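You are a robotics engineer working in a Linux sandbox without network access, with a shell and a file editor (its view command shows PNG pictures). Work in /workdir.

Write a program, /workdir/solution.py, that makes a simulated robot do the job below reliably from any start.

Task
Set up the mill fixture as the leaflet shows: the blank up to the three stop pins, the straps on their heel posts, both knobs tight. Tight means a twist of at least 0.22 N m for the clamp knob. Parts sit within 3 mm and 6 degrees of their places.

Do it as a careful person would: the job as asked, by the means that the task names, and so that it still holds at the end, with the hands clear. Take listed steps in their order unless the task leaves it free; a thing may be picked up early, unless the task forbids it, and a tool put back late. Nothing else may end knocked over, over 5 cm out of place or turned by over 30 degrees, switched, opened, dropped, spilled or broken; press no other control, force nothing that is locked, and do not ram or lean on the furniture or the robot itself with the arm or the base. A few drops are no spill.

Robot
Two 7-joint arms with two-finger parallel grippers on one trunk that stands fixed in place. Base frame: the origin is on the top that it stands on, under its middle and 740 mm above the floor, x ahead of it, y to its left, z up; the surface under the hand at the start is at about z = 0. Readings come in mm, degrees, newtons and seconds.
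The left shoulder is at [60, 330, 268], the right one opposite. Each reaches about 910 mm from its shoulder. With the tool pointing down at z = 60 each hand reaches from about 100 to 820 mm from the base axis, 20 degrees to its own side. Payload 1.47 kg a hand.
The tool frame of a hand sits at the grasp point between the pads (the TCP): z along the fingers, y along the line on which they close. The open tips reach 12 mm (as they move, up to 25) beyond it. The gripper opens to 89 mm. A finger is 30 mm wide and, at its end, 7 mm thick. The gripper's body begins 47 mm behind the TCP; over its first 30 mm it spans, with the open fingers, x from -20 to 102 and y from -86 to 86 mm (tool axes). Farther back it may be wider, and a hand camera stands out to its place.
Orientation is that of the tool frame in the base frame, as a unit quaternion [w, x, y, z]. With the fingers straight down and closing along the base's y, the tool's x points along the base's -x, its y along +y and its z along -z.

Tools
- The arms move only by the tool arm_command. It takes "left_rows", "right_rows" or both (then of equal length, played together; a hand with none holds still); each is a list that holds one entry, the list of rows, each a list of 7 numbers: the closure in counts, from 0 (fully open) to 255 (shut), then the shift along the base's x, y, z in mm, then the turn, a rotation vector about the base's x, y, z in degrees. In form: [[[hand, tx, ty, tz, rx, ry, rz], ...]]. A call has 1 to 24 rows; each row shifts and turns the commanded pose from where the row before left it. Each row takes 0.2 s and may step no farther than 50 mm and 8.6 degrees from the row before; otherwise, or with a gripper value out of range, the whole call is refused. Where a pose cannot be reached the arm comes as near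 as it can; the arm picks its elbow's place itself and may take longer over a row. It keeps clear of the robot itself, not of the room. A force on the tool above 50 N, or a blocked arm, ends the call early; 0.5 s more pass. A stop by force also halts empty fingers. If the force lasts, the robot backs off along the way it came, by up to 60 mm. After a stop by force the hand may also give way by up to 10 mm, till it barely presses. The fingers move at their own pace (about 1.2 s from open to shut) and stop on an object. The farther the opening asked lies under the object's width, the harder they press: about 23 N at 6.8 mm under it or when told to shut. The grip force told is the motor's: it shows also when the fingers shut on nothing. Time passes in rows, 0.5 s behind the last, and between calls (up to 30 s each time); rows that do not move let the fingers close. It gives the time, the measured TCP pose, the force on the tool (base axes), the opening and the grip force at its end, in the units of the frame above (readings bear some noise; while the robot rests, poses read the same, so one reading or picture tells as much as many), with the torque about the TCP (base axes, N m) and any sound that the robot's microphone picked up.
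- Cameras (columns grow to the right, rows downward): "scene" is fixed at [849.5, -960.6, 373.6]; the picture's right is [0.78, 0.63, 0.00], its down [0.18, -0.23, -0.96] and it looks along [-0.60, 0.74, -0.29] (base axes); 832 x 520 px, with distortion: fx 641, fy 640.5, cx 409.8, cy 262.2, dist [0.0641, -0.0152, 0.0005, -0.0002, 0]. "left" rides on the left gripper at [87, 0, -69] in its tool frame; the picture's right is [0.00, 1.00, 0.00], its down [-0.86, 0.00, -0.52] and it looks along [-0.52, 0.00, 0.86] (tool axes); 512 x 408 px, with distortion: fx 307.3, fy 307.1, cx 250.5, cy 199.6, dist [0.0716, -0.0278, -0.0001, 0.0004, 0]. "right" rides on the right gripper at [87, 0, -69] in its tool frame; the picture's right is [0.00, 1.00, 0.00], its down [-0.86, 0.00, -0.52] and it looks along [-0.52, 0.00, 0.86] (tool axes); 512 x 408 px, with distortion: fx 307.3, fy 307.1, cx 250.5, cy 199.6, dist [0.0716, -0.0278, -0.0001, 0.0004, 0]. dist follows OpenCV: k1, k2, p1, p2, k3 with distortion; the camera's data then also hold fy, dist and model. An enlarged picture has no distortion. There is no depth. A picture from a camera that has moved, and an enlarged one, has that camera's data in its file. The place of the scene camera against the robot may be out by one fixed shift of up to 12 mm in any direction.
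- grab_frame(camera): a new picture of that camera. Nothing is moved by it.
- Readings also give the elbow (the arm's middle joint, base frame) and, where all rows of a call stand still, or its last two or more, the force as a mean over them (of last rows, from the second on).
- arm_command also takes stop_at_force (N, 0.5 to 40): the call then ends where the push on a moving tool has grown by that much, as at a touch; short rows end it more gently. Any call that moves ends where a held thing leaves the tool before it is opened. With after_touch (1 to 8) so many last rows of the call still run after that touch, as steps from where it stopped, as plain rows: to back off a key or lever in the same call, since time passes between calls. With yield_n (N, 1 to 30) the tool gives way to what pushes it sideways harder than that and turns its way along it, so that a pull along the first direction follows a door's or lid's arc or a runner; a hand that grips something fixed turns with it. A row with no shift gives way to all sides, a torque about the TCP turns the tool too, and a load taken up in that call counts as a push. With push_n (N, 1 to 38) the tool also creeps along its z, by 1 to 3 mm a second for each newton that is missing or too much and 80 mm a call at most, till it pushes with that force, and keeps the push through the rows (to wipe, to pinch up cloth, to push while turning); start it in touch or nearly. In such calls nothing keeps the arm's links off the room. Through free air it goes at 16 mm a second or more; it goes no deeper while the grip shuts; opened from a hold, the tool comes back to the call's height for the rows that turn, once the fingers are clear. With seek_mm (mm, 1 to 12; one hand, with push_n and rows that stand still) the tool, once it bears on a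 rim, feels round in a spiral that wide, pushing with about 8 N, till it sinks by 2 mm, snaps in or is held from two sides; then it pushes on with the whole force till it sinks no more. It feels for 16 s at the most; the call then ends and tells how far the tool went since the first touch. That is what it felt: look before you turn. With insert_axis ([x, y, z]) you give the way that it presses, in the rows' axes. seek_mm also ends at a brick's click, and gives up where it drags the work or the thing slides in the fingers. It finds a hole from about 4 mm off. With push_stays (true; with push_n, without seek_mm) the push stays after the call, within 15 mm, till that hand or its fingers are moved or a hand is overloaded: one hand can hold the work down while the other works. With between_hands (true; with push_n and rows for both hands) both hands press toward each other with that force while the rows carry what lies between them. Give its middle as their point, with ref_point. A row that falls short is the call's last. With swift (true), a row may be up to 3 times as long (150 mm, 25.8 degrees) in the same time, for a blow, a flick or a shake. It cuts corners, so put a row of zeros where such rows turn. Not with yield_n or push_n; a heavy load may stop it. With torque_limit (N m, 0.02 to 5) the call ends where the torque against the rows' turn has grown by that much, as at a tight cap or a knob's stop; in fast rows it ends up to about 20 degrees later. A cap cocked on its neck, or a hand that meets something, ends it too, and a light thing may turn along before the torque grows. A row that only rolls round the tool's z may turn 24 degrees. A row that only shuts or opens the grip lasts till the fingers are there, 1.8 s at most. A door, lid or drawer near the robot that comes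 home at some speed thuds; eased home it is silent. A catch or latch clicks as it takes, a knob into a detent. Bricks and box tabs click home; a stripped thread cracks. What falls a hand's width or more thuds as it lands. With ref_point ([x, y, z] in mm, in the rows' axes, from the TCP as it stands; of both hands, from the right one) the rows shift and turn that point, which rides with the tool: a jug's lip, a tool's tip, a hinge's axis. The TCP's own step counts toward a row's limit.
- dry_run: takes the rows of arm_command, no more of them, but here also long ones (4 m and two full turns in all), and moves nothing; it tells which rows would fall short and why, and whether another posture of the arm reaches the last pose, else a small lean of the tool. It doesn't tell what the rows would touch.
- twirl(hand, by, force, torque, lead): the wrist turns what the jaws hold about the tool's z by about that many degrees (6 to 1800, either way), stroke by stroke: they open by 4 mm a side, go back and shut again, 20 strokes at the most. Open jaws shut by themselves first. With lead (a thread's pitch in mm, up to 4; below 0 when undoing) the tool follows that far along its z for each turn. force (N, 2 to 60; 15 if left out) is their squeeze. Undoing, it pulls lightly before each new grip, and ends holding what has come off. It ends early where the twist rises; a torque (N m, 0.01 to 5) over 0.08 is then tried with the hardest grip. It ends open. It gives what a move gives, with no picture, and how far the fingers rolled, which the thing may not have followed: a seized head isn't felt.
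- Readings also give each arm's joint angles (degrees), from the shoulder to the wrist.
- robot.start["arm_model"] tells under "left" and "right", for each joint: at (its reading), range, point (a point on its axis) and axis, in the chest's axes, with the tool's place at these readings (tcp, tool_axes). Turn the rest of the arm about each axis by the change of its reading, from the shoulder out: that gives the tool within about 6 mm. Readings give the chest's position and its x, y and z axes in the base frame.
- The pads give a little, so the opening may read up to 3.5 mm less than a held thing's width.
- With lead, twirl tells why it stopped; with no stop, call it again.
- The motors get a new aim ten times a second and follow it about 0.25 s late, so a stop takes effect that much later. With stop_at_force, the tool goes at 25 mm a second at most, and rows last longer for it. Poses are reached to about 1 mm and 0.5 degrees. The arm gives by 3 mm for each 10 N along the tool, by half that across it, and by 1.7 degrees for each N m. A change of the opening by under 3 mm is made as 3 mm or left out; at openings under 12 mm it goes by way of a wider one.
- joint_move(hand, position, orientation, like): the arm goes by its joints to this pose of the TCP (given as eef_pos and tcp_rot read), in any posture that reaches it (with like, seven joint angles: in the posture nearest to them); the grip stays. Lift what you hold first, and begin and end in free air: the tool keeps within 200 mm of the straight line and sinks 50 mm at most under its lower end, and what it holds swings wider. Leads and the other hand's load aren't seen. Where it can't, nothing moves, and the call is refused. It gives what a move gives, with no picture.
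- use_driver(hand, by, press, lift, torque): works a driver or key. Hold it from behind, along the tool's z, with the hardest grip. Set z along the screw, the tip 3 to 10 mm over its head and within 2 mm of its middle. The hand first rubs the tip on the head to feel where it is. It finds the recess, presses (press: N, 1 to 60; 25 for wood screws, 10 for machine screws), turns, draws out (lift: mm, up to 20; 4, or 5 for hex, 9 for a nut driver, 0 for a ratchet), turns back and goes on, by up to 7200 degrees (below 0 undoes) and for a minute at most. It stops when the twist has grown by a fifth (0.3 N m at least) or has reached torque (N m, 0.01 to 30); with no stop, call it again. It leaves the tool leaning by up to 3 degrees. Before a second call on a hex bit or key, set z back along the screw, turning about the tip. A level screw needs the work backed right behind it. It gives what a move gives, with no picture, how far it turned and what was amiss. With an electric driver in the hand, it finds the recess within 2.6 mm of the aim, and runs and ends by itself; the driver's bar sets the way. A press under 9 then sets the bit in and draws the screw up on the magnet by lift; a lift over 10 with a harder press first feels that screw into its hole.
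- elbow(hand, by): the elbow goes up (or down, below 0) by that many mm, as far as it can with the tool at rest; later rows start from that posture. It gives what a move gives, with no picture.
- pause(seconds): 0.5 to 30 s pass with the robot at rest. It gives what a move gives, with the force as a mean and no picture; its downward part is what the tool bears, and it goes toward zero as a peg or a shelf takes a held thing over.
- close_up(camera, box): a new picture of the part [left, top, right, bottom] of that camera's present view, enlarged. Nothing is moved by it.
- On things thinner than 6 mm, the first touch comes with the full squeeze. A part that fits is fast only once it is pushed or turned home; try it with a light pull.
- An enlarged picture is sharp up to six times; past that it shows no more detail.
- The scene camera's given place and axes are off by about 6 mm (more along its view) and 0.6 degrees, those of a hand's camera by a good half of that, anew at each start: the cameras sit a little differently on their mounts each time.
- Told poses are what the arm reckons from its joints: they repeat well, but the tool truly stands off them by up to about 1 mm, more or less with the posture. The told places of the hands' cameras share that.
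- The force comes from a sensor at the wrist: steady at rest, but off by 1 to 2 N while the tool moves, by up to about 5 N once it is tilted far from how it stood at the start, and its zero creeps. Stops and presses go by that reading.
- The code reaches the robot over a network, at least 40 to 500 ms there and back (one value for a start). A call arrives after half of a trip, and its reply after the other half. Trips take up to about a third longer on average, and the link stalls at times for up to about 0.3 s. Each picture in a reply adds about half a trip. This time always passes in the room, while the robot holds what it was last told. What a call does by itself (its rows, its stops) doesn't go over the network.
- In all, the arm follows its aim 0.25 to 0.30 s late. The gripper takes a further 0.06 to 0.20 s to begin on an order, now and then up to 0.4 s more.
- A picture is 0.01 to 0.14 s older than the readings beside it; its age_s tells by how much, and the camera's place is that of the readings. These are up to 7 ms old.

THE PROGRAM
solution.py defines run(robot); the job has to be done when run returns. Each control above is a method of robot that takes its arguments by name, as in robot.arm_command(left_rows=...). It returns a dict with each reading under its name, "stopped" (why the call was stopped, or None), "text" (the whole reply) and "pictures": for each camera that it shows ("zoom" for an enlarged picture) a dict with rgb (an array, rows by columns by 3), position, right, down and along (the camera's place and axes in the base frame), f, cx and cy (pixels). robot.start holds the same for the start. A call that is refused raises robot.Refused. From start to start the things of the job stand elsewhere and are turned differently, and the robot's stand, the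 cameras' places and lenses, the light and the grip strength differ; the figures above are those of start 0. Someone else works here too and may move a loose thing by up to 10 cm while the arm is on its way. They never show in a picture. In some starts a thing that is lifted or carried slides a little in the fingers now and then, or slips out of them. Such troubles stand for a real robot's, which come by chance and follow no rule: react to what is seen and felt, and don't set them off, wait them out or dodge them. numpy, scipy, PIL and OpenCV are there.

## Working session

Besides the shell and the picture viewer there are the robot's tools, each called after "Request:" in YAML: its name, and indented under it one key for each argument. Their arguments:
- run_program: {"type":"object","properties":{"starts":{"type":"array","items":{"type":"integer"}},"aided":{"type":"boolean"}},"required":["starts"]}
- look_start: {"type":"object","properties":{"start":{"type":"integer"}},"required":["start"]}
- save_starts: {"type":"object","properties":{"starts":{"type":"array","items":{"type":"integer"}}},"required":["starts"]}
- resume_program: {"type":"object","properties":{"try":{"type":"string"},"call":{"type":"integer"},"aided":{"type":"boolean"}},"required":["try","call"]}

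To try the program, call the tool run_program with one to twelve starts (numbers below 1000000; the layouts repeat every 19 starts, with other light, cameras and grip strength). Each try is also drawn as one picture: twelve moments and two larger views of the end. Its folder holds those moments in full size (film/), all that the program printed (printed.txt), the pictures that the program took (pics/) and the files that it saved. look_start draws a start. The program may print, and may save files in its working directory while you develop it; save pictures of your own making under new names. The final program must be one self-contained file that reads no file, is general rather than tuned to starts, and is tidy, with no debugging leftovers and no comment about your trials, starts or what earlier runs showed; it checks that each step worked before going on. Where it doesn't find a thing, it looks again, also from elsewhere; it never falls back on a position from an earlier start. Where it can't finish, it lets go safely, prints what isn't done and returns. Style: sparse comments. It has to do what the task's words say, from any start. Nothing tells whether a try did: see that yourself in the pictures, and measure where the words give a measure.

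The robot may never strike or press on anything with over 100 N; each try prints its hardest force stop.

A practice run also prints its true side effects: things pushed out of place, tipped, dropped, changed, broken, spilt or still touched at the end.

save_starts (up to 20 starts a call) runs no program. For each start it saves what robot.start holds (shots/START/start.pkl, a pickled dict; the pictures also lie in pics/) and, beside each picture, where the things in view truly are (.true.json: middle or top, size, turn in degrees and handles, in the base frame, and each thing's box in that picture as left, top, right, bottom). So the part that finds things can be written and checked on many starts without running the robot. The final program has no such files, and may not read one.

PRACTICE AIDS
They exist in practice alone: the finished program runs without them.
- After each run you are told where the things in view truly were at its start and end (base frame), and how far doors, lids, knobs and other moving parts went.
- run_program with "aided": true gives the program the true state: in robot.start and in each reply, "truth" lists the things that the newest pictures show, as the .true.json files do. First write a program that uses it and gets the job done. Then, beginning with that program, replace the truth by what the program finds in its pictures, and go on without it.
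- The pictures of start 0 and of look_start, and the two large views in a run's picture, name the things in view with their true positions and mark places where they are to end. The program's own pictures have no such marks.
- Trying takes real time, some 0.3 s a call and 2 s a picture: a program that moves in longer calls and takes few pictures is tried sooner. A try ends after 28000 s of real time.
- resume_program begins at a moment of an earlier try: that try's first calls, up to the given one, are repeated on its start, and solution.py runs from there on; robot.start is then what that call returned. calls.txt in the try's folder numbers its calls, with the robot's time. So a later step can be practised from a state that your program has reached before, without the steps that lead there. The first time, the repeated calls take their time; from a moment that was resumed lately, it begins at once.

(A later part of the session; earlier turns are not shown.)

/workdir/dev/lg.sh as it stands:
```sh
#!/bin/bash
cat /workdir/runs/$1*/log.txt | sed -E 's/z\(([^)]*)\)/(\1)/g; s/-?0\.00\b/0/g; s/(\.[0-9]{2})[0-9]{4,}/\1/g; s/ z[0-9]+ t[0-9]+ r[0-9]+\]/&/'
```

Request:
run_program:
  starts: [57,58,61,62,65,66]

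```text
start 57: the program ran to its end; ended at 702 s after 360 calls; force stops 1, the hardest at 53 N; side effects: none; picture: runs/024_start57/film.png
truly, at the start (base frame, mm): stop pin middle [117.0, -92.0, 16.0], turned -146.0 degrees; stop pin middle [71.0, -158.0, 16.0], turned 77.0 degrees; heel post middle [400.0, -114.0, 23.0], turned -160.0 degrees; aluminium blank middle [236.0, -390.0, 13.0], turned 51.0 degrees; strap clamp middle [381.0, -454.0, 5.0], turned 87.0 degrees; strap clamp middle [568.0, -464.0, 5.0], turned -36.0 degrees; height puck middle [26.0, -126.0, 19.0], turned -139.0 degrees; clamp knob middle [507.0, -516.0, 12.0], turned -124.0 degrees; clamp knob middle [638.0, -334.0, 12.0], turned 65.0 degrees; pin rack middle [267.0, -72.0, 11.0], turned -45.0 degrees; fixture leaflet middle [627.0, -99.0, 133.0], turned -43.0 degrees
truly, at the end (base frame, mm): stop pin middle [382.0, -258.0, 23.0], turned -22.0 degrees; stop pin middle [420.0, -256.0, 23.0], turned 90.0 degrees; stop pin middle [451.0, -287.0, 23.0], turned 158.0 degrees; heel post middle [374.0, -138.0, 9.0], turned 132.0 degrees; heel post middle [352.0, -227.0, 30.0], turned -176.0 degrees; aluminium blank middle [416.0, -290.0, 33.0], turned -45.0 degrees; strap clamp middle [381.0, -454.0, 5.0], turned 87.0 degrees; strap clamp middle [568.0, -464.0, 5.0], turned -36.0 degrees; height puck middle [26.0, -126.0, 19.0], turned -139.0 degrees; clamp knob middle [507.0, -516.0, 12.0], turned -124.0 degrees; clamp knob middle [638.0, -334.0, 12.0], turned 65.0 degrees; pin rack middle [267.0, -72.0, 11.0], turned -45.0 degrees; fixture leaflet middle [606.0, -143.0, 133.0], turned -34.0 degrees
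stop pin 1: the pin is not in the fingers
stop pin 2: the arm found no way to the pin
heel post 1: the post is no longer there
the post cannot be taken where it lies
Not done: heel post 2, strap 1, strap 2, knob 1, knob 2, height puck

start 58: the program ran to its end; ended at 701 s after 436 calls; force stops 0; side effects: none; picture: runs/024_start58/film.png
truly, at the start (base frame, mm): stop pin middle [651.0, 370.0, 16.0], turned 120.0 degrees; stop pin middle [352.0, 547.0, 16.0], turned -52.0 degrees; stop pin middle [677.0, 387.0, 16.0], turned -129.0 degrees; heel post middle [598.0, 514.0, 23.0], turned 149.0 degrees; heel post middle [530.0, 231.0, 23.0], turned -37.0 degrees; aluminium blank middle [679.0, 273.0, 13.0], turned -65.0 degrees; strap clamp middle [379.0, 78.0, 5.0], turned 20.0 degrees; strap clamp middle [76.0, 92.0, 5.0], turned -133.0 degrees; height puck middle [566.0, 253.0, 19.0], turned 103.0 degrees; clamp knob middle [88.0, -87.0, 12.0], turned -107.0 degrees; fixture leaflet middle [513.0, -23.0, 133.0], turned -133.0 degrees; pin rack middle [564.0, 369.0, 11.0], turned -135.0 degrees
truly, at the end (base frame, mm): stop pin middle [349.0, 186.0, 23.0], turned 112.0 degrees; stop pin middle [379.0, 254.0, 23.0], turned 138.0 degrees; stop pin middle [380.0, 217.0, 23.0], turned 112.0 degrees; heel post middle [281.0, 156.0, 30.0], turned -86.0 degrees; heel post middle [410.0, 285.0, 30.0], turned -39.0 degrees; aluminium blank middle [346.0, 221.0, 33.0], turned -135.0 degrees; strap clamp middle [379.0, 78.0, 5.0], turned 20.0 degrees; strap clamp middle [76.0, 92.0, 5.0], turned -133.0 degrees; height puck middle [275.0, 7.0, 19.0], turned 74.0 degrees; clamp knob middle [175.0, 43.0, 12.0], turned -74.0 degrees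; clamp knob middle [88.0, -87.0, 12.0], turned -107.0 degrees; fixture leaflet middle [513.0, -23.0, 133.0], turned -133.0 degrees; pin rack middle [564.0, 369.0, 11.0], turned -135.0 degrees; spares carton middle [161.0, -486.0, 30.0], turned -137.0 degrees
heel post 1: the post is not in the fingers
heel post 2: the post is not in the fingers
heel post 2: the post is not home
the post cannot be taken where it lies
Not done: heel post 2, strap 1, strap 2, knob 1, knob 2, height puck

start 61: the program ran to its end; ended at 1562 s after 839 calls; force stops 1, the hardest at 52 N; side effects: none; picture: runs/024_start61/film.png
truly, at the start (base frame, mm): stop pin middle [808.0, 432.0, 16.0], turned 8.0 degrees; stop pin middle [635.0, 247.0, 16.0], turned 8.0 degrees; stop pin middle [452.0, 110.0, 16.0], turned 0.0 degrees; heel post middle [336.0, 78.0, 23.0], turned -21.0 degrees; heel post middle [510.0, 146.0, 23.0], turned 44.0 degrees; aluminium blank middle [466.0, 571.0, 13.0], turned -81.0 degrees; strap clamp middle [243.0, 53.0, 5.0], turned -135.0 degrees; strap clamp middle [83.0, 92.0, 5.0], turned -10.0 degrees; height puck middle [296.0, 270.0, 19.0], turned -165.0 degrees; clamp knob middle [306.0, 10.0, 12.0], turned -94.0 degrees; clamp knob middle [194.0, 119.0, 12.0], turned 132.0 degrees; fixture leaflet middle [512.0, -36.0, 133.0], turned -133.0 degrees; pin rack middle [635.0, 369.0, 11.0], turned -135.0 degrees
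truly, at the end (base frame, mm): stop pin middle [420.0, 186.0, 23.0], turned 0.0 degrees; stop pin middle [451.0, 217.0, 23.0], turned 180.0 degrees; heel post middle [351.0, 156.0, 30.0], turned 149.0 degrees; aluminium blank middle [417.0, 221.0, 33.0], turned -135.0 degrees; strap clamp middle [462.0, 268.0, 50.0], turned 45.0 degrees; strap clamp middle [369.0, 174.0, 50.0], turned -135.0 degrees; height puck middle [376.0, -24.0, 12.0], turned -44.0 degrees; clamp knob middle [460.0, 267.0, 66.0], turned 136.0 degrees; clamp knob middle [370.0, 176.0, 66.0], turned 134.0 degrees; fixture leaflet middle [512.0, -36.0, 133.0], turned -133.0 degrees; pin rack middle [635.0, 369.0, 11.0], turned -135.0 degrees
stop pin 2: the pin is not in the fingers
stop pin 2: the pin is not in the fingers
blank: the blank is not in the fingers
blank: the blank cannot be brought to its place
blank: the blank cannot be brought to its place
blank: the blank cannot be brought to its place
height puck: the puck is not in the fingers
the puck cannot be taken where it lies
Not done: height puck

start 62: the program ran to its end; ended at 1905 s after 1094 calls; force stops 0; side effects: none; picture: runs/024_start62/film.png
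truly, at the start (base frame, mm): stop pin middle [241.0, -67.0, 16.0], turned 172.0 degrees; stop pin middle [421.0, -4.0, 16.0], turned 160.0 degrees; heel post middle [537.0, -103.0, 23.0], turned -53.0 degrees; heel post middle [311.0, 88.0, 23.0], turned -161.0 degrees; aluminium blank middle [359.0, -359.0, 13.0], turned 85.0 degrees; strap clamp middle [643.0, -289.0, 5.0], turned -119.0 degrees; strap clamp middle [606.0, -201.0, 5.0], turned -28.0 degrees; height puck middle [462.0, -72.0, 19.0], turned -30.0 degrees; clamp knob middle [412.0, -100.0, 12.0], turned 115.0 degrees; clamp knob middle [508.0, -519.0, 12.0], turned 40.0 degrees; fixture leaflet middle [625.0, -4.0, 133.0], turned -46.0 degrees; pin rack middle [267.0, -1.0, 11.0], turned -45.0 degrees
truly, at the end (base frame, mm): stop pin middle [420.0, -185.0, 23.0], turned 158.0 degrees; stop pin middle [451.0, -217.0, 23.0], turned 180.0 degrees; heel post middle [480.0, -285.0, 30.0], turned 22.0 degrees; heel post middle [351.0, -156.0, 30.0], turned -87.0 degrees; aluminium blank middle [416.0, -219.0, 33.0], turned -45.0 degrees; strap clamp middle [369.0, -174.0, 50.0], turned 135.0 degrees; strap clamp middle [463.0, -268.0, 50.0], turned -45.0 degrees; height puck middle [462.0, -72.0, 19.0], turned -30.0 degrees; clamp knob middle [403.0, -220.0, 59.0], turned 17.0 degrees; clamp knob middle [156.0, -19.0, 15.0], turned -101.0 degrees; pin rack middle [267.0, -1.0, 11.0], turned -45.0 degrees; reel of wire middle [232.0, 472.0, 22.0], turned -35.0 degrees
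stop pin 1: the pin is not in the fingers
strap 1: the strap is no longer there
knob 1: the knob is not in the fingers
knob 1: the knob is not in the fingers
knob 1: the knob is no longer there
no knob was found
Not done: knob 1, knob 2, height puck

start 65: the program ran to its end; ended at 1686 s after 789 calls; force stops 0; side effects: none; picture: runs/024_start65/film.png
truly, at the start (base frame, mm): stop pin middle [636.0, 221.0, 16.0], turned 155.0 degrees; stop pin middle [453.0, 66.0, 16.0], turned -95.0 degrees; stop pin middle [392.0, 337.0, 16.0], turned 157.0 degrees; heel post middle [709.0, 552.0, 23.0], turned -12.0 degrees; heel post middle [710.0, 336.0, 23.0], turned 62.0 degrees; aluminium blank middle [554.0, 429.0, 13.0], turned 173.0 degrees; strap clamp middle [151.0, -104.0, 5.0], turned -12.0 degrees; strap clamp middle [349.0, 16.0, 5.0], turned -58.0 degrees; height puck middle [475.0, 537.0, 19.0], turned 137.0 degrees; clamp knob middle [190.0, 269.0, 12.0], turned -7.0 degrees; clamp knob middle [244.0, 114.0, 12.0], turned -134.0 degrees; fixture leaflet middle [568.0, -30.0, 133.0], turned -135.0 degrees; pin rack middle [635.0, 369.0, 11.0], turned -135.0 degrees
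truly, at the end (base frame, mm): stop pin middle [420.0, 185.0, 23.0], turned 158.0 degrees; stop pin middle [451.0, 217.0, 23.0], turned -112.0 degrees; stop pin middle [449.0, 254.0, 23.0], turned 22.0 degrees; heel post middle [480.0, 285.0, 30.0], turned -176.0 degrees; heel post middle [351.0, 156.0, 30.0], turned -18.0 degrees; aluminium blank middle [417.0, 221.0, 33.0], turned -135.0 degrees; strap clamp middle [368.0, 174.0, 50.0], turned -135.0 degrees; strap clamp middle [462.0, 267.0, 50.0], turned 45.0 degrees; height puck middle [361.0, 225.0, 23.0], turned -17.0 degrees; clamp knob middle [461.0, 265.0, 66.0], turned -85.0 degrees; clamp knob middle [369.0, 175.0, 66.0], turned -153.0 degrees; fixture leaflet middle [568.0, -30.0, 133.0], turned -135.0 degrees; pin rack middle [635.0, 369.0, 11.0], turned -135.0 degrees
heel post 1: the post is not in the fingers
strap 1: the strap is not in the fingers
height puck: the puck is not in the fingers
The fixture is set up.

start 66: the program ran to its end; ended at 312 s after 195 calls; force stops 0; side effects: none; picture: runs/024_start66/film.png
truly, at the start (base frame, mm): stop pin middle [477.0, 442.0, 16.0], turned -174.0 degrees; stop pin middle [684.0, 296.0, 16.0], turned -120.0 degrees; stop pin middle [495.0, 358.0, 16.0], turned 68.0 degrees; heel post middle [317.0, 361.0, 23.0], turned 125.0 degrees; heel post middle [454.0, 110.0, 23.0], turned -87.0 degrees; aluminium blank middle [416.0, 39.0, 13.0], turned 12.0 degrees; strap clamp middle [276.0, 251.0, 5.0], turned 173.0 degrees; strap clamp middle [131.0, 29.0, 5.0], turned 104.0 degrees; height puck middle [367.0, 387.0, 19.0], turned -73.0 degrees; clamp knob middle [190.0, -80.0, 12.0], turned 114.0 degrees; clamp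 knob middle [54.0, -108.0, 12.0], turned 21.0 degrees; fixture leaflet middle [591.0, -47.0, 133.0], turned -129.0 degrees; pin rack middle [564.0, 298.0, 11.0], turned -135.0 degrees
truly, at the end (base frame, mm): stop pin middle [271.0, 190.0, 7.0], turned 152.0 degrees; stop pin middle [379.0, 183.0, 23.0], turned -75.0 degrees; stop pin middle [380.0, 146.0, 23.0], turned -22.0 degrees; heel post middle [317.0, 361.0, 23.0], turned 125.0 degrees; heel post middle [454.0, 110.0, 23.0], turned -87.0 degrees; aluminium blank middle [416.0, 39.0, 13.0], turned 12.0 degrees; strap clamp middle [276.0, 251.0, 5.0], turned 173.0 degrees; strap clamp middle [131.0, 29.0, 5.0], turned 104.0 degrees; height puck middle [367.0, 387.0, 19.0], turned -73.0 degrees; clamp knob middle [190.0, -80.0, 12.0], turned 114.0 degrees; clamp knob middle [54.0, -108.0, 12.0], turned 21.0 degrees; pin rack middle [564.0, 298.0, 11.0], turned -135.0 degrees; fixture leaflet middle [591.0, -47.0, 133.0], turned -129.0 degrees
stop pin 1: the pin is not in the fingers
the pin cannot be taken where it lies
Not done: stop pin 3, blank, heel post 1, heel post 2, strap 1, strap 2, knob 1, knob 2, height puck
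```

```bash
cd /workdir; dev/lg.sh 024_start57 | grep -v "   plate\|   locate" | sed -n '/search (rack/,$p' | tail -n +13 | cut -c1-250
```

```text
[96 z45 t161 r202] puck<26.5 -127.0 0.0 y0.0 (0 0 1.00)>
[100 z45 t190 r248]   posture left [ 59.   2.  14. 130.  -0.  49.  -2.] like [ 73.   1.   0. 130.   0.  48.  -2.] from [54, -14, 0, 117, 23, 94, -127] other [-117, 15, -4, 95, 1, 70, -1]
[102 z46 t192 r250] refit pin<189.4 -93.2 0.0 y0.0 (0 0 1.00)> moved 0.8 True
[104 z47 t197 r255] refit pin<189.2 -93.1 0.0 y0.0 (0 0 1.00)> moved 0.2 True
[113 z48 t211 r268] take st0<189.2 -93.9 40.0 y-75.0 (0 0 -1.00)> st39<382.6 -257.4 47.5 y-44.6 (0 0 -1.00)> -> None
[114 z48 t213 r270] DROP <270.5 -166.0 141.7 y16.1 (0.08 -0.08 0.99)>
[118 z48 t219 r275] PRINT stop pin 1: the pin is not in the fingers
[123 z50 t226 r284] identify View pin [ 308.5 -249.2   15.5] 17.97 -> (<316.7 -249.5 20.6 y0.0 (0 0 1.00)>, 0.31)
[124 z51 t226 r287] identify View pin [ 324.5 -128.    27. ] 17.97 -> (<326.1 -131.4 29.0 y45.5 (-0.70 -0.71 0)>, 0.21)
[125 z52 t226 r288] identify View pin [296.  -99.9  27. ] 17.97 -> (<297.2 -102.9 29.0 y46.1 (-0.69 -0.72 0)>, 0.19)
[126 z53 t226 r290] identify View pin [267.5 -71.8  27. ] 17.97 -> (<254.7 -48.8 29.0 y121.1 (0.52 -0.86 0)>, 0.15)
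[127 z54 t226 r292] identify View pin [239.1 -43.7  27. ] 17.97 -> (<245.1 -61.6 29.0 y-59.7 (-0.50 0.86 0)>, 0.08)
[128 z55 t226 r293] identify View pin [ 526.7 -333.7   15.5] 17.97 -> (<512.6 -347.5 27.6 y-134.4 (0.70 0.71 0)>, 0.26)
[129 z56 t226 r295] identify View pin [ 374.6 -183.7   15.5] 17.97 -> (<375.2 -190.2 20.6 y0.0 (0 0 1.00)>, 0.29)
[130 z57 t226 r297] identify View pin [ 460.6 -401.9   15.5] 17.97 -> (<452.9 -384.0 20.6 y0.0 (0 0 1.00)>, 0.29)
[131 z58 t226 r298] identify View pin [ 278.6 -177.9   15.5] 17.97 -> (<265.1 -158.9 7.0 y125.6 (0.58 -0.81 0)>, 0.75)
[131 z58 t226 r298] search (pin) [ 382.2 -256.8  119.5] -> None
[140 z59 t268 r338] refit pin<116.1 -92.1 0.0 y0.0 (0 0 1.00)> moved 1.2 True
[142 z60 t273 r343] refit pin<115.9 -92.2 0.0 y0.0 (0 0 1.00)> moved 0.2 True
[152 z61 t288 r358] take st3<116.1 -92.5 42.9 y-165.0 (-0.25 -0.07 -0.97)> st40<383.4 -258.2 50.5 y-44.6 (0.18 -0.18 -0.97)> -> None
[155 z62 t295 r367]    regard <-12.4 -0.2 40.2 y-164.5 (0.25 0.01 -0.97)> 0.64 <-12.4 -0.2 40.1 y-164.5 (0.26 0.01 -0.97)> 0.64
[157 z63 t300 r375]    regard <-12.5 -0.2 40.2 y-164.4 (0.25 0.01 -0.97)> 0.54 <-12.4 -0.2 40.1 y-164.4 (0.25 0.01 -0.97)> 0.55
[163 z64 t310 r385] press <381.4 -258.1 7.1 y120.6 (0 0 1.00)> 20 -> -0.41
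[165 z65 t312 r387] offset stop pin 1 <-0.0 -0.1 0.2 y-0.0 (0 0 1.00)> 0.68
[166 z65 t314 r389] fill stop pin 1 -> None
[171 z65 t328 r406]   posture left [ 29.  14.   3.  92.   0.  71. -10.] like [ 33.  14.   1.  89.  -0.  73. -15.] from [28, 14, 1, 95, 2, 70, -2] other [-117, 15, -3, 95, 1, 70, -1]
[171 z65 t328 r406]   stopped joint_move stopped (left hand): the held thing left the tool
[171 z65 t328 r406] take st2<71.0 -158.7 41.0 y-150.0 (0 0 -1.00)> st17<418.5 -256.3 47.7 y-14.4 (0 0 -1.00)> TROUBLE the arm found no way to the pin
[171 z65 t328 r406] PRINT stop pin 2: the arm found no way to the pin
[174 z65 t336 r414]   posture left [ 58.  10.   2. 102.  -7.  62.  28.] like [ 59.  12.   1. 106.   0.  61.  25.] from [29, 14, 3, 92, 0, 71, -9] other [-117, 15, -4, 95, 1, 70, -1]
[174 z65 t336 r414]   stopped joint_move stopped (left hand): the force on the tool passed its limit at 53 N (the readings are from after the stop)
[181 z66 t348 r424] refit pin<71.1 -157.5 0.0 y0.0 (0 0 1.00)> moved 1.2 True
[183 z67 t353 r428] refit pin<70.5 -157.3 0.0 y0.0 (0 0 1.00)> moved 0.6 True
[193 z68 t368 r442] take st18<71.0 -158.7 41.0 y-30.0 (0 0 -1.00)> st17<418.5 -256.3 47.7 y-14.4 (0 0 -1.00)> -> None
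[199 z69 t376 r453]    regard <1.2 0.0 39.7 y-29.7 (0 -0.01 -1.00)> 0.60 <1.1 0.0 39.8 y-29.7 (0 -0.01 -1.00)> 0.64
[201 z70 t382 r459]    regard <1.1 0.0 39.8 y-29.6 (0 -0.01 -1.00)> 0.57 <1.2 0.0 39.7 y-29.6 (0 -0.01 -1.00)> 0.57
[204 z71 t387 r464]   stopped arm_command stopped in row 8 (left hand): touch
[204 z71 t387 r464] press <420.1 -255.9 7.8 y15.4 (0 0 1.00)> 20 -> 10.60
[205 z71 t395 r474]   stopped arm_command stopped in row 4 (left hand): it sank and bears again, or is held from two sides
[205 z71 t395 r474]   text arm_command left_mean force: [-0.54, 0.72, 7.26] | left_gripper_width: 14.0 | right_mean force: [-0.28, -0.22, 0.19] | right_gripper_width: 23.5 | the left tool went since the first touch: [-1.0, 0.4, -0.3] | stops so far: 
[205 z71 t395 r474] feel -> None
[206 z71 t396 r476] press <420.1 -255.9 7.8 y15.4 (0 0 1.00)> 20 12 -> 0
[208 z72 t397 r478] offset stop pin 2 <0.3 -0.1 0.0 y-0.0 (0 0 1.00)> 0.84
[209 z72 t401 r480] fill stop pin 2 -> None
[218 z73 t422 r500] refit pin<264.5 -159.9 7.0 y125.8 (0.59 -0.81 0)> moved 1.2 True
[220 z74 t428 r505] refit pin<264.2 -159.8 7.0 y125.9 (0.59 -0.81 0)> moved 0.3 True
[230 z75 t444 r518] take st2<279.1 -178.4 27.5 y-54.4 (0 0 -1.00)> st1<327.5 17.5 27.5 y80.6 (0 0 -1.00)> -> None
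[233 z76 t448 r523]    regard <-23.1 -0.3 19.7 y162.6 (1.00 0 -0.01)> 0.54 <-23.3 -0.2 19.9 y-168.8 (1.00 0 -0.01)> 0.56
[235 z76 t456 r530] press <323.6 -6.2 7.0 y-99.4 (0.16 0.99 0)> 0 -> -0.29
[236 z76 t458 r531] set_down arr(1, 4, 4) -> None
[244 z77 t472 r543] refit pin<325.7 -5.6 7.0 y-77.8 (0.16 0.99 0.01)> moved 1.9 True
[246 z78 t477 r547] refit pin<326.0 -5.4 7.0 y-77.6 (0.16 0.99 0.01)> moved 0.3 True
[256 z79 t493 r563] take st23<329.7 30.6 27.1 y-99.3 (-0.14 -0.85 -0.50)> st16<456.3 -267.6 51.1 y75.2 (-0.13 -0.48 -0.87)> -> None
[260 z80 t502 r575]    regard <1.2 0.1 41.6 y0.3 (-0.50 0.01 -0.87)> 0.71 <1.2 0.1 41.6 y0.4 (-0.50 0.01 -0.87)> 0.72
[262 z81 t507 r582]    regard <1.2 0.0 41.7 y0.6 (-0.50 0.01 -0.87)> 0.65 <1.1 0.0 41.7 y0.6 (-0.50 0.01 -0.87)> 0.65
[268 z82 t516 r593]   stopped arm_command stopped in row 7 (left hand): touch
[268 z82 t516 r593] press <451.2 -286.8 7.5 y75.4 (0 0 1.00)> 20 -> 4.95
[269 z82 t520 r599]   stopped arm_command stopped in row 4 (left hand): it sank and bears again, or is held from two sides
[269 z82 t520 r599]   text arm_command left_mean force: [-1.31, 1.19, 6.97] | left_gripper_width: 13.5 | right_mean force: [-0.2, -0.02, 0.07] | right_gripper_width: 23.5 | the left tool went since the first touch: [-0.7, 0.0, -7.0] | stops so far: 1
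[269 z82 t520 r599] feel -> None
[270 z82 t522 r600] press <451.2 -286.8 7.5 y75.4 (0 0 1.00)> 20 12 -> -1.05
[272 z83 t523 r602] offset stop pin 3 <0.3 -0.1 0.1 y0.0 (0 0.01 1.00)> 0.87
[273 z83 t525 r603] fill stop pin 3 -> None
[279 z84 t539 r615] refit blank<234.4 -390.3 0.0 y51.8 (0 0 1.00)> moved 1.5 True
[281 z85 t544 r619] refit blank<234.7 -390.6 0.0 y51.7 (0 0 1.00)> moved 0.4 True
[288 z86 t556 r631] take st3<237.2 -389.1 30.2 y-128.5 (-0.31 -0.39 -0.87)> st12<410.9 -303.4 50.9 y135.5 (-0.36 0.35 -0.87)> -> None
[289 z86 t556 r632] REFUSED joint_move it found no way there; nothing moved [ 378. -315.  185.] [ -7.  -8.   3. 132.  10.  79. -62.] from [[60, -30, 0, 148, 0, 62, 0], [3, -36, 4, 165, -19, 74, 143]]
[294 z87 t566 r645]    regard <-13.2 0.1 28.1 y179.3 (0.49 -0.01 -0.87)> 0.87 <-13.1 -0.1 28.0 y179.3 (0.49 0 -0.87)> 0.87
[296 z88 t571 r651]    regard <-13.6 0.2 28.1 y179.4 (0.50 -0.01 -0.86)> 0.91 <-13.3 -0.1 28.1 y179.4 (0.49 0 -0.87)> 0.93
[302 z89 t581 r662]   stopped arm_command stopped in row 5 (right hand): touch
[302 z89 t581 r662] press <407.5 -301.8 20.3 y-44.4 (0 0 1.00)> 20 -> -0.08
[311 z90 t602 r681]   stopped arm_command stopped in row 16 (right hand): touch
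[312 z90 t603 r682] pushed <4.1 19.6 44.2 y-0.4 (0 -0.01 -1.00)> [ 0.8 -5.5  0.1]
[313 z90 t607 r687] drawn <-7.0 20.2 43.9 y-0.4 (0 -0.01 -1.00)> [ 3.6 -7.4  0.6]
[315 z91 t609 r691] offset blank <-0.5 0.4 0.0 y0.1 (0 0 1.00)> 0.88
[316 z91 t611 r693] fill blank -> None
[321 z92 t625 r711] refit post<398.7 -113.3 0.0 y0.0 (0 0 1.00)> moved 0.0 False
[321 z92 t625 r711] take st1<398.7 -113.3 42.0 y-0.0 (0 0 -1.00)> st17<350.2 -227.9 49.0 y135.5 (0 0 -1.00)> TROUBLE the post is no longer there
[321 z92 t625 r711] PRINT heel post 1: the post is no longer there
[326 z94 t635 r721] identify View post [ 368.1 -138.4   23. ] 21.98 -> (<389.9 -121.1 9.0 y42.8 (-0.73 -0.68 0)>, 0.71)
[326 z94 t635 r721] search (post) [ 398.7 -113.3   23. ] -> None
[334 z95 t655 r740] refit post<205.1 -158.6 0.0 y0.0 (0 0 1.00)> moved 0.7 True
[336 z96 t660 r745] refit post<204.8 -158.3 0.0 y0.0 (0 0 1.00)> moved 0.4 True
[346 z97 t677 r760] take st0<205.2 -159.3 42.0 y-75.0 (0 0 -1.00)> st18<350.2 -227.9 49.0 y135.5 (0 0 -1.00)> -> None
[349 z98 t682 r769]    regard <1.0 -0.2 40.4 y-74.8 (0 0 -1.00)> 0.54 <-0.4 -0.2 42.7 y-74.8 (-0.05 0 -1.00)> 0.57
[351 z99 t687 r776]    regard <1.0 -0.3 40.3 y-74.7 (0 0.01 -1.00)> 0.60 <0.9 -0.3 40.5 y-74.7 (0 0.01 -1.00)> 0.64
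[357 z100 t698 r789] press <352.2 -226.6 7.4 y-149.6 (0 0 1.00)> 20 -> 0.49
[359 z101 t700 r791] offset heel post 1 <-0.0 0.4 0.4 y0.0 (0 0 1.00)> 0.78
[360 z101 t702 r793] fill heel post 1 -> None
[360 z101 t702 r794] PRINT the post cannot be taken where it lies
[360 z101 t702 r794] PRINT Not done: heel post 2, strap 1, strap 2, knob 1, knob 2, height puck
```

View /workdir/runs/024_start57/film.png

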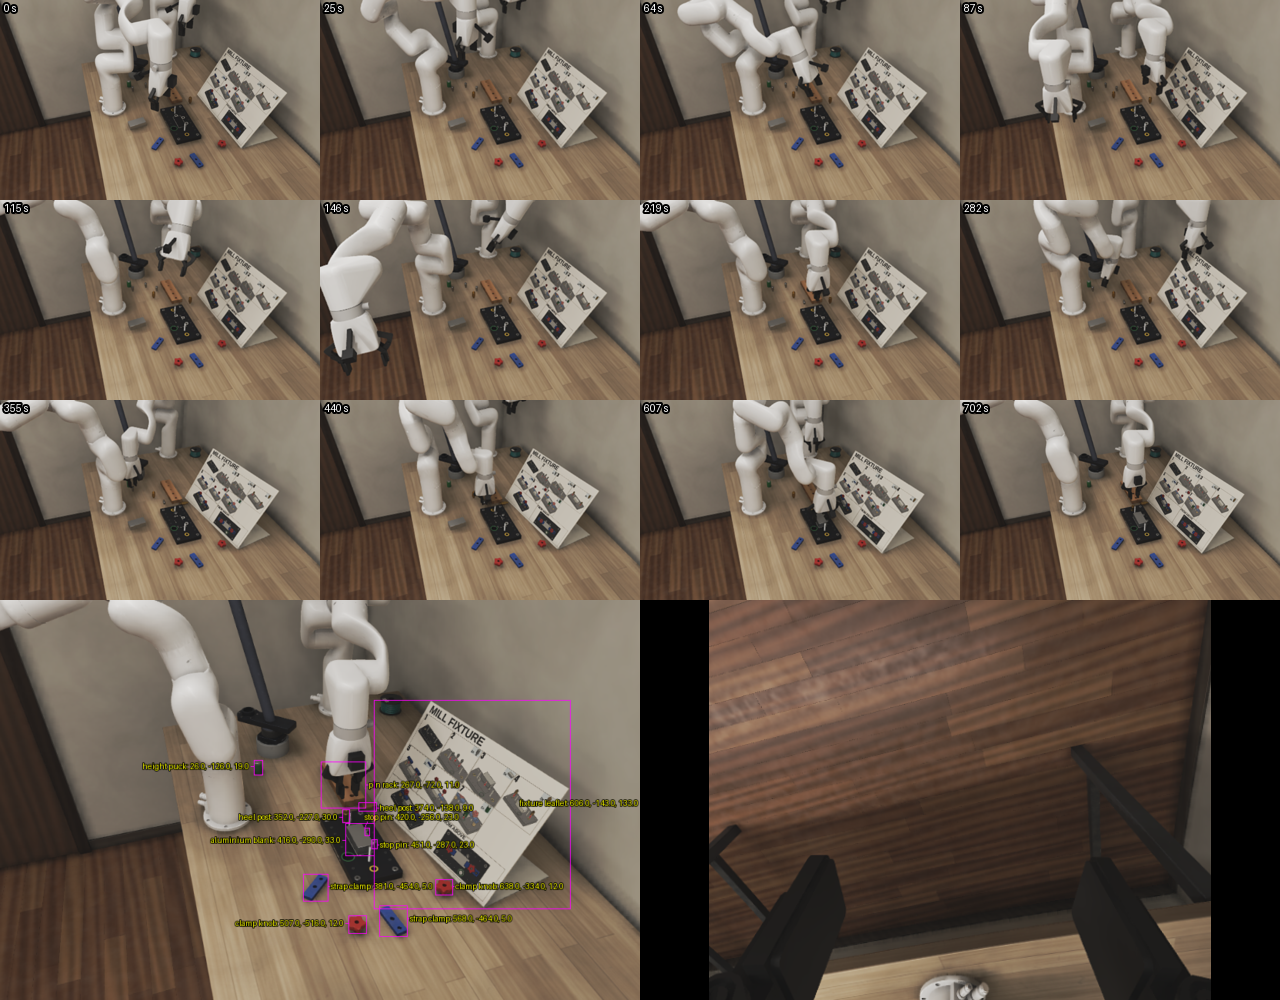

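```bash
cd /workdir; dev/lg.sh 024_start58 | grep -v "   plate\|   locate\|posture" | sed -n '/fill blank/,$p' | cut -c1-200 | grep -v "identify.*0\.[0-4][0-9])$"; echo; dev/lg.sh 024_start61 | grep -v "   plate\|   locate\|posture" | sed -n '/fill stop pin 1/,/fill blank/p' | cut -c1-200 | grep -v "identify.*0\.[0-4][0-9])$"
```

```text
[252 z88 t383 r476] fill blank -> None
[259 z89 t396 r489] refit post<598.6 513.3 0.0 y0.0 (0 0 1.00)> moved 3.3 True
[261 z90 t401 r493] refit post<598.9 513.6 0.0 y0.0 (0 0 1.00)> moved 0.4 True
[271 z91 t415 r506] take st0<595.6 511.9 42.0 y15.0 (0 0 -1.00)> st16<408.6 285.9 49.1 y45.3 (0 0 -1.00)> -> None
[272 z91 t416 r507] DROP <460.2 410.5 131.1 y8.4 (0.32 0.06 0.95)>
[276 z91 t423 r512] PRINT heel post 1: the post is not in the fingers
[282 z94 t430 r523] identify View post [616.5 541.   23. ] 21.98 -> (<594.9 528.2 9.0 y-139.1 (0.76 0.65 0)>, 0.66)
[282 z94 t430 r523] search (post) [408.3 286.2 126.7] -> None
[288 z95 t447 r539] refit post<529.5 230.8 0.0 y0.0 (0 0 1.00)> moved 1.4 True
[290 z96 t451 r543] refit post<529.4 231.1 0.0 y0.0 (0 0 1.00)> moved 0.3 True
[300 z97 t466 r555] take st0<530.7 230.7 43.5 y45.0 (0.18 0.18 -0.97)> st18<408.4 285.7 50.6 y45.3 (0.18 0.18 -0.97)> -> None
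[303 z98 t468 r558]    regard <-9.8 -0.4 42.3 y45.7 (0.23 -0.01 -0.97)> 0.19 <-13.2 -0.7 51.1 y45.7 (0.26 0.01 -0.97)> 0.69
[306 z99 t470 r562]    regard <-13.2 -0.7 51.0 y45.7 (0.26 0.01 -0.97)> 0.68 <-13.1 -0.7 51.0 y45.7 (0.26 0.01 -0.97)> 0.68
[308 z100 t475 r568]    regard <-13.3 -0.8 51.2 y45.6 (0.25 0.01 -0.97)> 0.62 <-13.2 -0.8 51.0 y45.6 (0.26 0.01 -0.97)> 0.62
[314 z101 t485 r580]   stopped arm_command stopped in row 16 (right hand): touch
[314 z101 t485 r580] press <408.7 285.0 7.2 y0.3 (0 0 1.00)> 20 -> 0.22
[316 z102 t486 r582] offset heel post 1 <0.1 0.3 -0.5 y-0.0 (0 0 1.00)> 0.79
[317 z102 t488 r583] fill heel post 1 -> None
[323 z103 t504 r602] refit post<595.7 526.3 9.0 y-139.2 (0.76 0.65 0)> moved 2.0 True
[325 z104 t508 r606] refit post<595.9 527.0 9.0 y-139.2 (0.76 0.65 0)> moved 0.7 True
[335 z105 t522 r618] take st0<615.3 545.9 27.5 y40.9 (0 0 -1.00)> st2<278.4 10.3 27.5 y40.9 (0 0 -1.00)> -> None
[336 z105 t524 r620]   stopped joint_move stopped (left hand): the held thing left the tool
[336 z105 t524 r620] set_down arr(1, 4, 4) TROUBLE the post is not in the fingers
[336 z105 t524 r620] PRINT heel post 2: the post is not in the fingers
[341 z107 t532 r630] identify View post [574.4 223.6  23. ] 21.98 -> (<586.3 244.6 9.0 y66.9 (-0.39 -0.92 0)>, 0.76)
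[341 z107 t532 r630] search (post) [565.2 228.  126.3] -> None
[345 z108 t541 r638] refit puck<564.9 253.0 0.0 y0.0 (0 0 1.00)> moved 1.7 True
[347 z109 t546 r642] refit puck<565.3 253.1 0.0 y0.0 (0 0 1.00)> moved 0.5 True
[357 z110 t559 r655] take st0<566.5 253.4 41.9 y-30.0 (0 0 -1.00)> st15<275.4 7.7 40.9 y-60.0 (0 0 -1.00)> -> None
[360 z111 t563 r662]    regard <-0.4 -0.2 41.1 y-29.9 (0 0 -1.00)> 0.66 <-0.5 -0.2 41.6 y-29.9 (-0.02 0.01 -1.00)> 0.71
[362 z111 t571 r672]   stopped arm_command stopped in row 8 (left hand): touch
[362 z111 t571 r672] press <275.4 7.7 -1.0 y-30.0 (0 0 1.00)> 0 -> 0.65
[363 z111 t573 r673] set_down arr(24, 4, 4) -> None
[373 z112 t595 r699] refit post<585.5 243.8 9.0 y67.1 (-0.39 -0.92 0)> moved 1.2 True
[375 z113 t600 r704] refit post<585.2 244.0 9.0 y67.1 (-0.39 -0.92 0)> moved 0.4 True
[385 z114 t614 r716] take st30<575.8 219.7 27.5 y-113.1 (0 0 -1.00)> st1<203.5 -67.1 27.5 y-113.1 (0 0 -1.00)> -> None
[390 z115 t620 r725]    regard <-26.6 -1.0 16.7 y3.7 (1.00 0.01 0.02)> 0.21 <-26.7 -0.6 20.0 y47.6 (1.00 0.01 0.01)> 0.61
[392 z115 t628 r734] press <214.1 -42.3 9.0 y66.9 (-0.39 -0.92 0)> 0 -> -0.43
[393 z115 t630 r736] set_down arr(1, 4, 4) -> None
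[406 z116 t655 r762] refit post<213.9 -42.6 9.0 y35.4 (-0.38 -0.93 0)> moved 0.5 True
[408 z117 t660 r766] refit post<213.3 -44.0 9.0 y35.4 (-0.38 -0.93 0)> moved 1.5 True
[418 z118 t674 r780] take st41<201.1 -73.7 31.0 y-113.0 (0.20 0.46 -0.87)> st16<270.0 136.4 47.5 y60.4 (0.43 0.75 -0.50)> -> None
[421 z118 t677 r786] REFUSED joint_move it found no way there; nothing moved [266. 139. 144.] [ 78.  -1.   2. 146. -44.  84. 152.] from [[75, 18, 4, 110, -17, 79, -25], [30, -50, 0, 132, 0, 98, 0]]
[425 z119 t684 r794]    regard <-19.8 0.2 37.3 y-175.8 (0.87 -0.01 -0.49)> 0.77 <-19.9 0.2 37.3 y-175.7 (0.87 -0.01 -0.49)> 0.77
[427 z120 t688 r801]    regard <-19.9 0.2 37.4 y-176.0 (0.87 -0.01 -0.49)> 0.75 <-19.9 0.2 37.4 y-176.0 (0.87 -0.01 -0.49)> 0.74
[433 z121 t697 r813] press <280.7 157.3 7.6 y-134.5 (0 0 1.00)> 20 -> -0.61
[435 z122 t699 r815] offset heel post 2 <-1.4 0.3 -4.3 y-0.0 (-0.02 -0.01 1.00)> 0.83
[435 z122 t699 r815] PRINT heel post 2: the post is not home
[436 z122 t701 r818] PRINT the post cannot be taken where it lies
[436 z122 t701 r818] PRINT Not done: heel post 2, strap 1, strap 2, knob 1, knob 2, height puck

[127 z55 t198 r267] fill stop pin 1 -> None
[132 z56 t211 r283] refit pin<451.3 110.3 0.0 y0.0 (0 0 1.00)> moved 2.7 True
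[134 z57 t216 r289] refit pin<451.3 110.6 0.0 y0.0 (0 0 1.00)> moved 0.4 True
[143 z58 t228 r299]   stopped arm_command stopped in row 4 (right hand): the held thing left the tool
[144 z58 t229 r302] take st1<453.2 108.4 40.5 y90.0 (0 0 -1.00)> st14<450.5 216.9 47.5 y75.1 (0 0 -1.00)> TROUBLE the pin is not in the fingers
[144 z58 t229 r302] PRINT stop pin 2: the pin is not in the fingers
[150 z61 t235 r312] identify View pin [578.4 312.3  27. ] 17.97 -> (None, 0)
[151 z62 t235 r313] identify View pin [606.6 340.7  27. ] 17.97 -> (None, 0)
[154 z65 t235 r318] identify View pin [453.2 108.8  15.5] 17.97 -> (<451.6 110.4 0.0 y0.0 (0 0 1.00)>, 0.72)
[154 z65 t235 r318] search (pin) [451.6 110.1 119.7] -> None
[162 z66 t255 r335] refit pin<452.7 109.6 0.0 y0.0 (0 0 1.00)> moved 1.3 True
[164 z67 t260 r340] refit pin<452.8 109.6 0.0 y0.0 (0 0 1.00)> moved 0.1 True
[174 z68 t274 r352] take st1<451.6 110.4 40.5 y15.0 (0 0 -1.00)> st15<450.5 216.9 47.5 y-89.9 (0 0 -1.00)> -> None
[175 z68 t276 r355]   stopped joint_move stopped (left hand): the held thing left the tool
[175 z68 t276 r355] PRINT stop pin 2: the pin is not in the fingers
[181 z71 t283 r366] identify View pin [578.4 312.3  27. ] 17.97 -> (None, 0)
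[182 z72 t283 r367] identify View pin [606.6 340.7  27. ] 17.97 -> (None, 0)
[186 z76 t283 r373] identify View pin [457.1 133.8  15.5] 17.97 -> (<454.8 133.6 0.0 y0.0 (0 0 1.00)>, 0.68)
[186 z76 t283 r373] search (pin) [455.6 144.6 119.1] -> None
[192 z77 t305 r390] refit pin<453.5 133.7 0.0 y0.0 (0 0 1.00)> moved 1.3 True
[194 z78 t309 r396] refit pin<453.4 133.8 0.0 y0.0 (0 0 1.00)> moved 0.2 True
[204 z79 t322 r408] take st18<454.8 133.6 40.5 y-150.0 (0 0 -1.00)> st14<450.5 216.9 47.5 y75.1 (0 0 -1.00)> -> None
[207 z80 t327 r415]    regard <-1.1 0.1 39.8 y-149.9 (0 -0.01 -1.00)> 0.60 <-0.7 0.1 39.5 y-149.9 (0 -0.01 -1.00)> 0.61
[209 z81 t331 r421]    regard <-1.6 0.1 40.0 y-150.1 (0.01 -0.01 -1.00)> 0.53 <-0.7 0.1 39.4 y-150.1 (0 -0.01 -1.00)> 0.58
[215 z82 t339 r430]   stopped arm_command stopped in row 8 (right hand): touch
[215 z82 t339 r430] press <449.8 218.0 7.2 y-134.9 (0 0 1.00)> 20 -> 11.11
[216 z82 t342 r433]   stopped arm_command stopped in row 4 (right hand): it sank and bears again, or is held from two sides
[216 z82 t342 r433]   text arm_command left_mean force: [-0.01, -0.16, 0.11] | left_gripper_width: 88.9 | right_mean force: [-0.65, -1.92, 5.03] | right_gripper_width: 14.0 | the right tool went since
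[216 z82 t342 r433] feel -> None
[217 z82 t343 r434] press <449.8 218.0 7.2 y-134.9 (0 0 1.00)> 20 12 -> -0.29
[219 z83 t344 r436] offset stop pin 2 <0.3 0.3 -0.6 y-0.0 (-0.01 0 1.00)> 0.81
[220 z83 t346 r437] fill stop pin 2 -> None
[226 z84 t355 r446] refit pin<808.3 431.8 0.0 y0.0 (0 0 1.00)> moved 0.4 True
[228 z85 t360 r450] refit pin<808.4 431.9 0.0 y0.0 (0 0 1.00)> moved 0.2 True
[238 z86 t373 r462] take st4<810.3 432.1 42.2 y15.0 (0.25 0.07 -0.97)> st15<420.9 188.0 50.4 y15.0 (0.25 0.07 -0.97)> -> None
[242 z87 t378 r468]    regard <-12.2 0.2 40.0 y15.7 (0.26 0 -0.97)> 0.58 <-12.2 0.2 40.0 y15.7 (0.26 0 -0.97)> 0.59
[244 z88 t382 r474]    regard <-12.3 0.2 40.0 y15.6 (0.26 0 -0.97)> 0.55 <-12.2 0.2 39.9 y15.6 (0.26 0 -0.97)> 0.56
[250 z89 t391 r483] press <419.8 186.0 6.9 y-0.1 (0 0 1.00)> 20 -> -0.29
[252 z90 t392 r485] offset stop pin 3 <0.3 -0.1 0.0 y0.0 (-0.01 0 1.00)> 0.81
[253 z90 t394 r487] fill stop pin 3 -> None
[258 z91 t400 r492] refit blank<466.0 570.9 0.0 y98.7 (0 0 1.00)> moved 0.5 True
[260 z92 t405 r497] refit blank<466.0 571.7 0.0 y98.7 (0 0 1.00)> moved 0.8 True
[270 z93 t420 r510] take st1<466.0 570.4 26.4 y98.7 (0 0 -1.00)> st20<405.5 228.0 46.7 y44.7 (0 0 -1.00)> -> None
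[271 z93 t421 r511] DROP <403.0 422.5 116.7 y82.2 (0.25 0.08 0.96)>
[275 z93 t427 r516] PRINT blank: the blank is not in the fingers
[280 z95 t432 r523] identify View blank [414.6 437.4  12.5] 35.74 -> (<404.0 440.4 20.0 y65.5 (0.91 -0.41 0)>, 0.83)
[280 z95 t432 r523] search (blank) [405.5 227.7 117.9] -> None
[287 z96 t444 r533] refit blank<404.1 440.4 20.0 y65.5 (0.91 -0.41 0)> moved 0.2 True
[289 z97 t449 r537] refit blank<404.0 440.6 20.0 y65.7 (0.91 -0.41 0)> moved 0.2 True
[299 z98 t464 r552] take st7<425.5 430.6 23.2 y-24.5 (-0.46 0.21 -0.87)> st21<220.3 -81.9 23.6 y90.0 (0 0.87 -0.50)> -> None
[303 z98 t471 r565] set_down arr(2, 4, 4) TROUBLE the blank cannot be brought to its place
[303 z98 t471 r565] PRINT blank: the blank cannot be brought to its place
[312 z99 t490 r588]    regard <-18.6 0.0 14.9 y-89.7 (0.85 0.01 -0.53)> 0.35 <-15.5 0.0 19.8 y-89.6 (0.86 0.01 -0.51)> 0.86
[319 z100 t502 r603]    regard <-15.2 -0.1 20.2 y-89.5 (0.84 0.02 -0.55)> 0.79 <-14.9 0.0 20.0 y-89.7 (0.84 0.01 -0.55)> 0.82
[321 z100 t509 r612]   stopped arm_command stopped in row 8 (left hand): touch
[321 z100 t509 r612] press <232.8 -78.4 20.0 y-89.0 (-1.00 -0.02 0)> 0 -> 0.17
[322 z100 t510 r613] set_down arr(24, 4, 4) -> None
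[322 z100 t510 r613] put_aside -> None
[327 z101 t518 r621] refit blank<232.3 -79.6 20.0 y-89.0 (-1.00 -0.02 0)> moved 1.4 True
[329 z102 t522 r625] refit blank<232.7 -79.3 20.0 y-88.2 (-1.00 -0.03 0)> moved 0.5 True
[336 z103 t533 r636] take st98<209.9 -79.4 23.2 y-178.7 (0.50 0.01 -0.87)> st111<220.3 -81.9 23.6 y89.9 (0 0.87 -0.50)> -> None
[344 z103 t556 r673] set_down arr(2, 4, 4) TROUBLE the blank cannot be brought to its place
[344 z103 t556 r673] PRINT blank: the blank cannot be brought to its place
[350 z104 t569 r690]    regard <-18.5 -0.0 15.0 y-89.4 (0.86 0.02 -0.51)> 0.84 <-18.4 0.0 15.0 y-89.7 (0.86 0.01 -0.51)> 0.84
[352 z104 t577 r697] press <209.6 -85.1 20.0 y121.0 (0.86 0.52 0)> 0 -> 0.43
[353 z104 t578 r698] set_down arr(24, 4, 4) -> None
[353 z104 t578 r698] put_aside -> None
[359 z105 t586 r707] refit blank<210.3 -85.0 20.0 y120.1 (0.87 0.50 0)> moved 0.0 True
[361 z106 t590 r711] refit blank<210.5 -85.0 20.0 y120.1 (0.87 0.50 0)> moved 0.3 True
[371 z107 t605 r725] take st144<230.4 -72.8 23.2 y31.1 (-0.43 -0.26 -0.87)> st201<220.3 -81.9 23.6 y89.9 (0 0.87 -0.50)> -> None
[375 z107 t612 r738] set_down arr(2, 4, 4) TROUBLE the blank cannot be brought to its place
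[375 z107 t612 r738] PRINT blank: the blank cannot be brought to its place
[381 z108 t626 r755]    regard <-19.0 0.3 15.3 y-90.4 (0.86 -0.01 -0.51)> 0.85 <-19.2 0.3 15.4 y-90.2 (0.86 -0.01 -0.51)> 0.86
[383 z108 t634 r765] press <220.6 -91.1 20.0 y-179.0 (-0.02 1.00 0)> 0 -> 0.63
[384 z108 t635 r767] set_down arr(24, 4, 4) -> None
[384 z108 t635 r767] put_aside -> None
[389 z109 t642 r774] refit blank<220.7 -91.4 20.0 y-177.9 (-0.04 1.00 0)> moved 0.4 True
[391 z110 t646 r778] refit blank<220.7 -91.2 20.0 y-178.6 (-0.03 1.00 0)> moved 0.2 True
[401 z111 t660 r792] take st200<220.3 -67.4 23.3 y90.8 (0.01 -0.50 -0.87)> st291<220.3 -81.8 23.6 y89.7 (0 0.86 -0.50)> -> None
[403 z111 t662 r795] REFUSED joint_move it found no way there; nothing moved [345. -75. 160.] [ 51.   3.   1. 157.  -6. -30.  44.] from [[57, -10, 4, 152, 36, -2, 85], [0, -50, 0, 132, 0, 98, 0]]
[408 z112 t668 r803]    regard <-19.4 0.2 15.5 y-90.1 (0.86 -0.01 -0.51)> 0.82 <-19.3 0.2 15.5 y-90.2 (0.86 -0.01 -0.51)> 0.82
[410 z112 t675 r811]   stopped arm_command stopped in row 8 (left hand): touch
[410 z112 t675 r811] press <220.3 -78.6 0.0 y0.0 (0 0 1.00)> 0 -> 0.19
[411 z112 t676 r812] set_down arr(2, 4, 4) -> None
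[420 z113 t689 r825] refit blank<220.0 -78.0 0.0 y0.2 (0 0 1.00)> moved 1.3 True
[422 z114 t694 r829] refit blank<220.1 -78.0 0.0 y0.1 (0 0 1.00)> moved 0.1 True
[432 z115 t707 r843] take st1<220.3 -79.3 26.4 y0.1 (0 0 -1.00)> st19<405.5 228.0 46.7 y44.7 (0 0 -1.00)> -> None
[436 z116 t712 r849]    regard <-0.6 -0.1 26.6 y-0.0 (0.01 0 -1.00)> 0.82 <-0.6 -0.2 26.6 y0.0 (0.01 0 -1.00)> 0.82
[438 z117 t716 r855]    regard <-0.7 -0.1 26.7 y-0.0 (0.02 0 -1.00)> 0.89 <-0.6 -0.1 26.6 y-0.0 (0.01 0 -1.00)> 0.90
[444 z118 t723 r864] press <404.3 229.0 19.8 y45.0 (0 0 1.00)> 20 -> 0.50
[453 z119 t742 r881]   stopped arm_command stopped in row 16 (right hand): touch
[454 z119 t743 r882] pushed <5.4 19.3 44.7 y0.2 (0 0 -1.00)> [ 0.4 -4.   0.1]
[455 z119 t746 r888] drawn <-6.6 19.3 45.0 y0.3 (0.01 0 -1.00)> [ 2.1 -3.8  0.5]
[457 z120 t748 r891] offset blank <-0.4 0.5 0.0 y-0.0 (0 0 1.00)> 0.85
[458 z120 t750 r892] fill blank -> None
```

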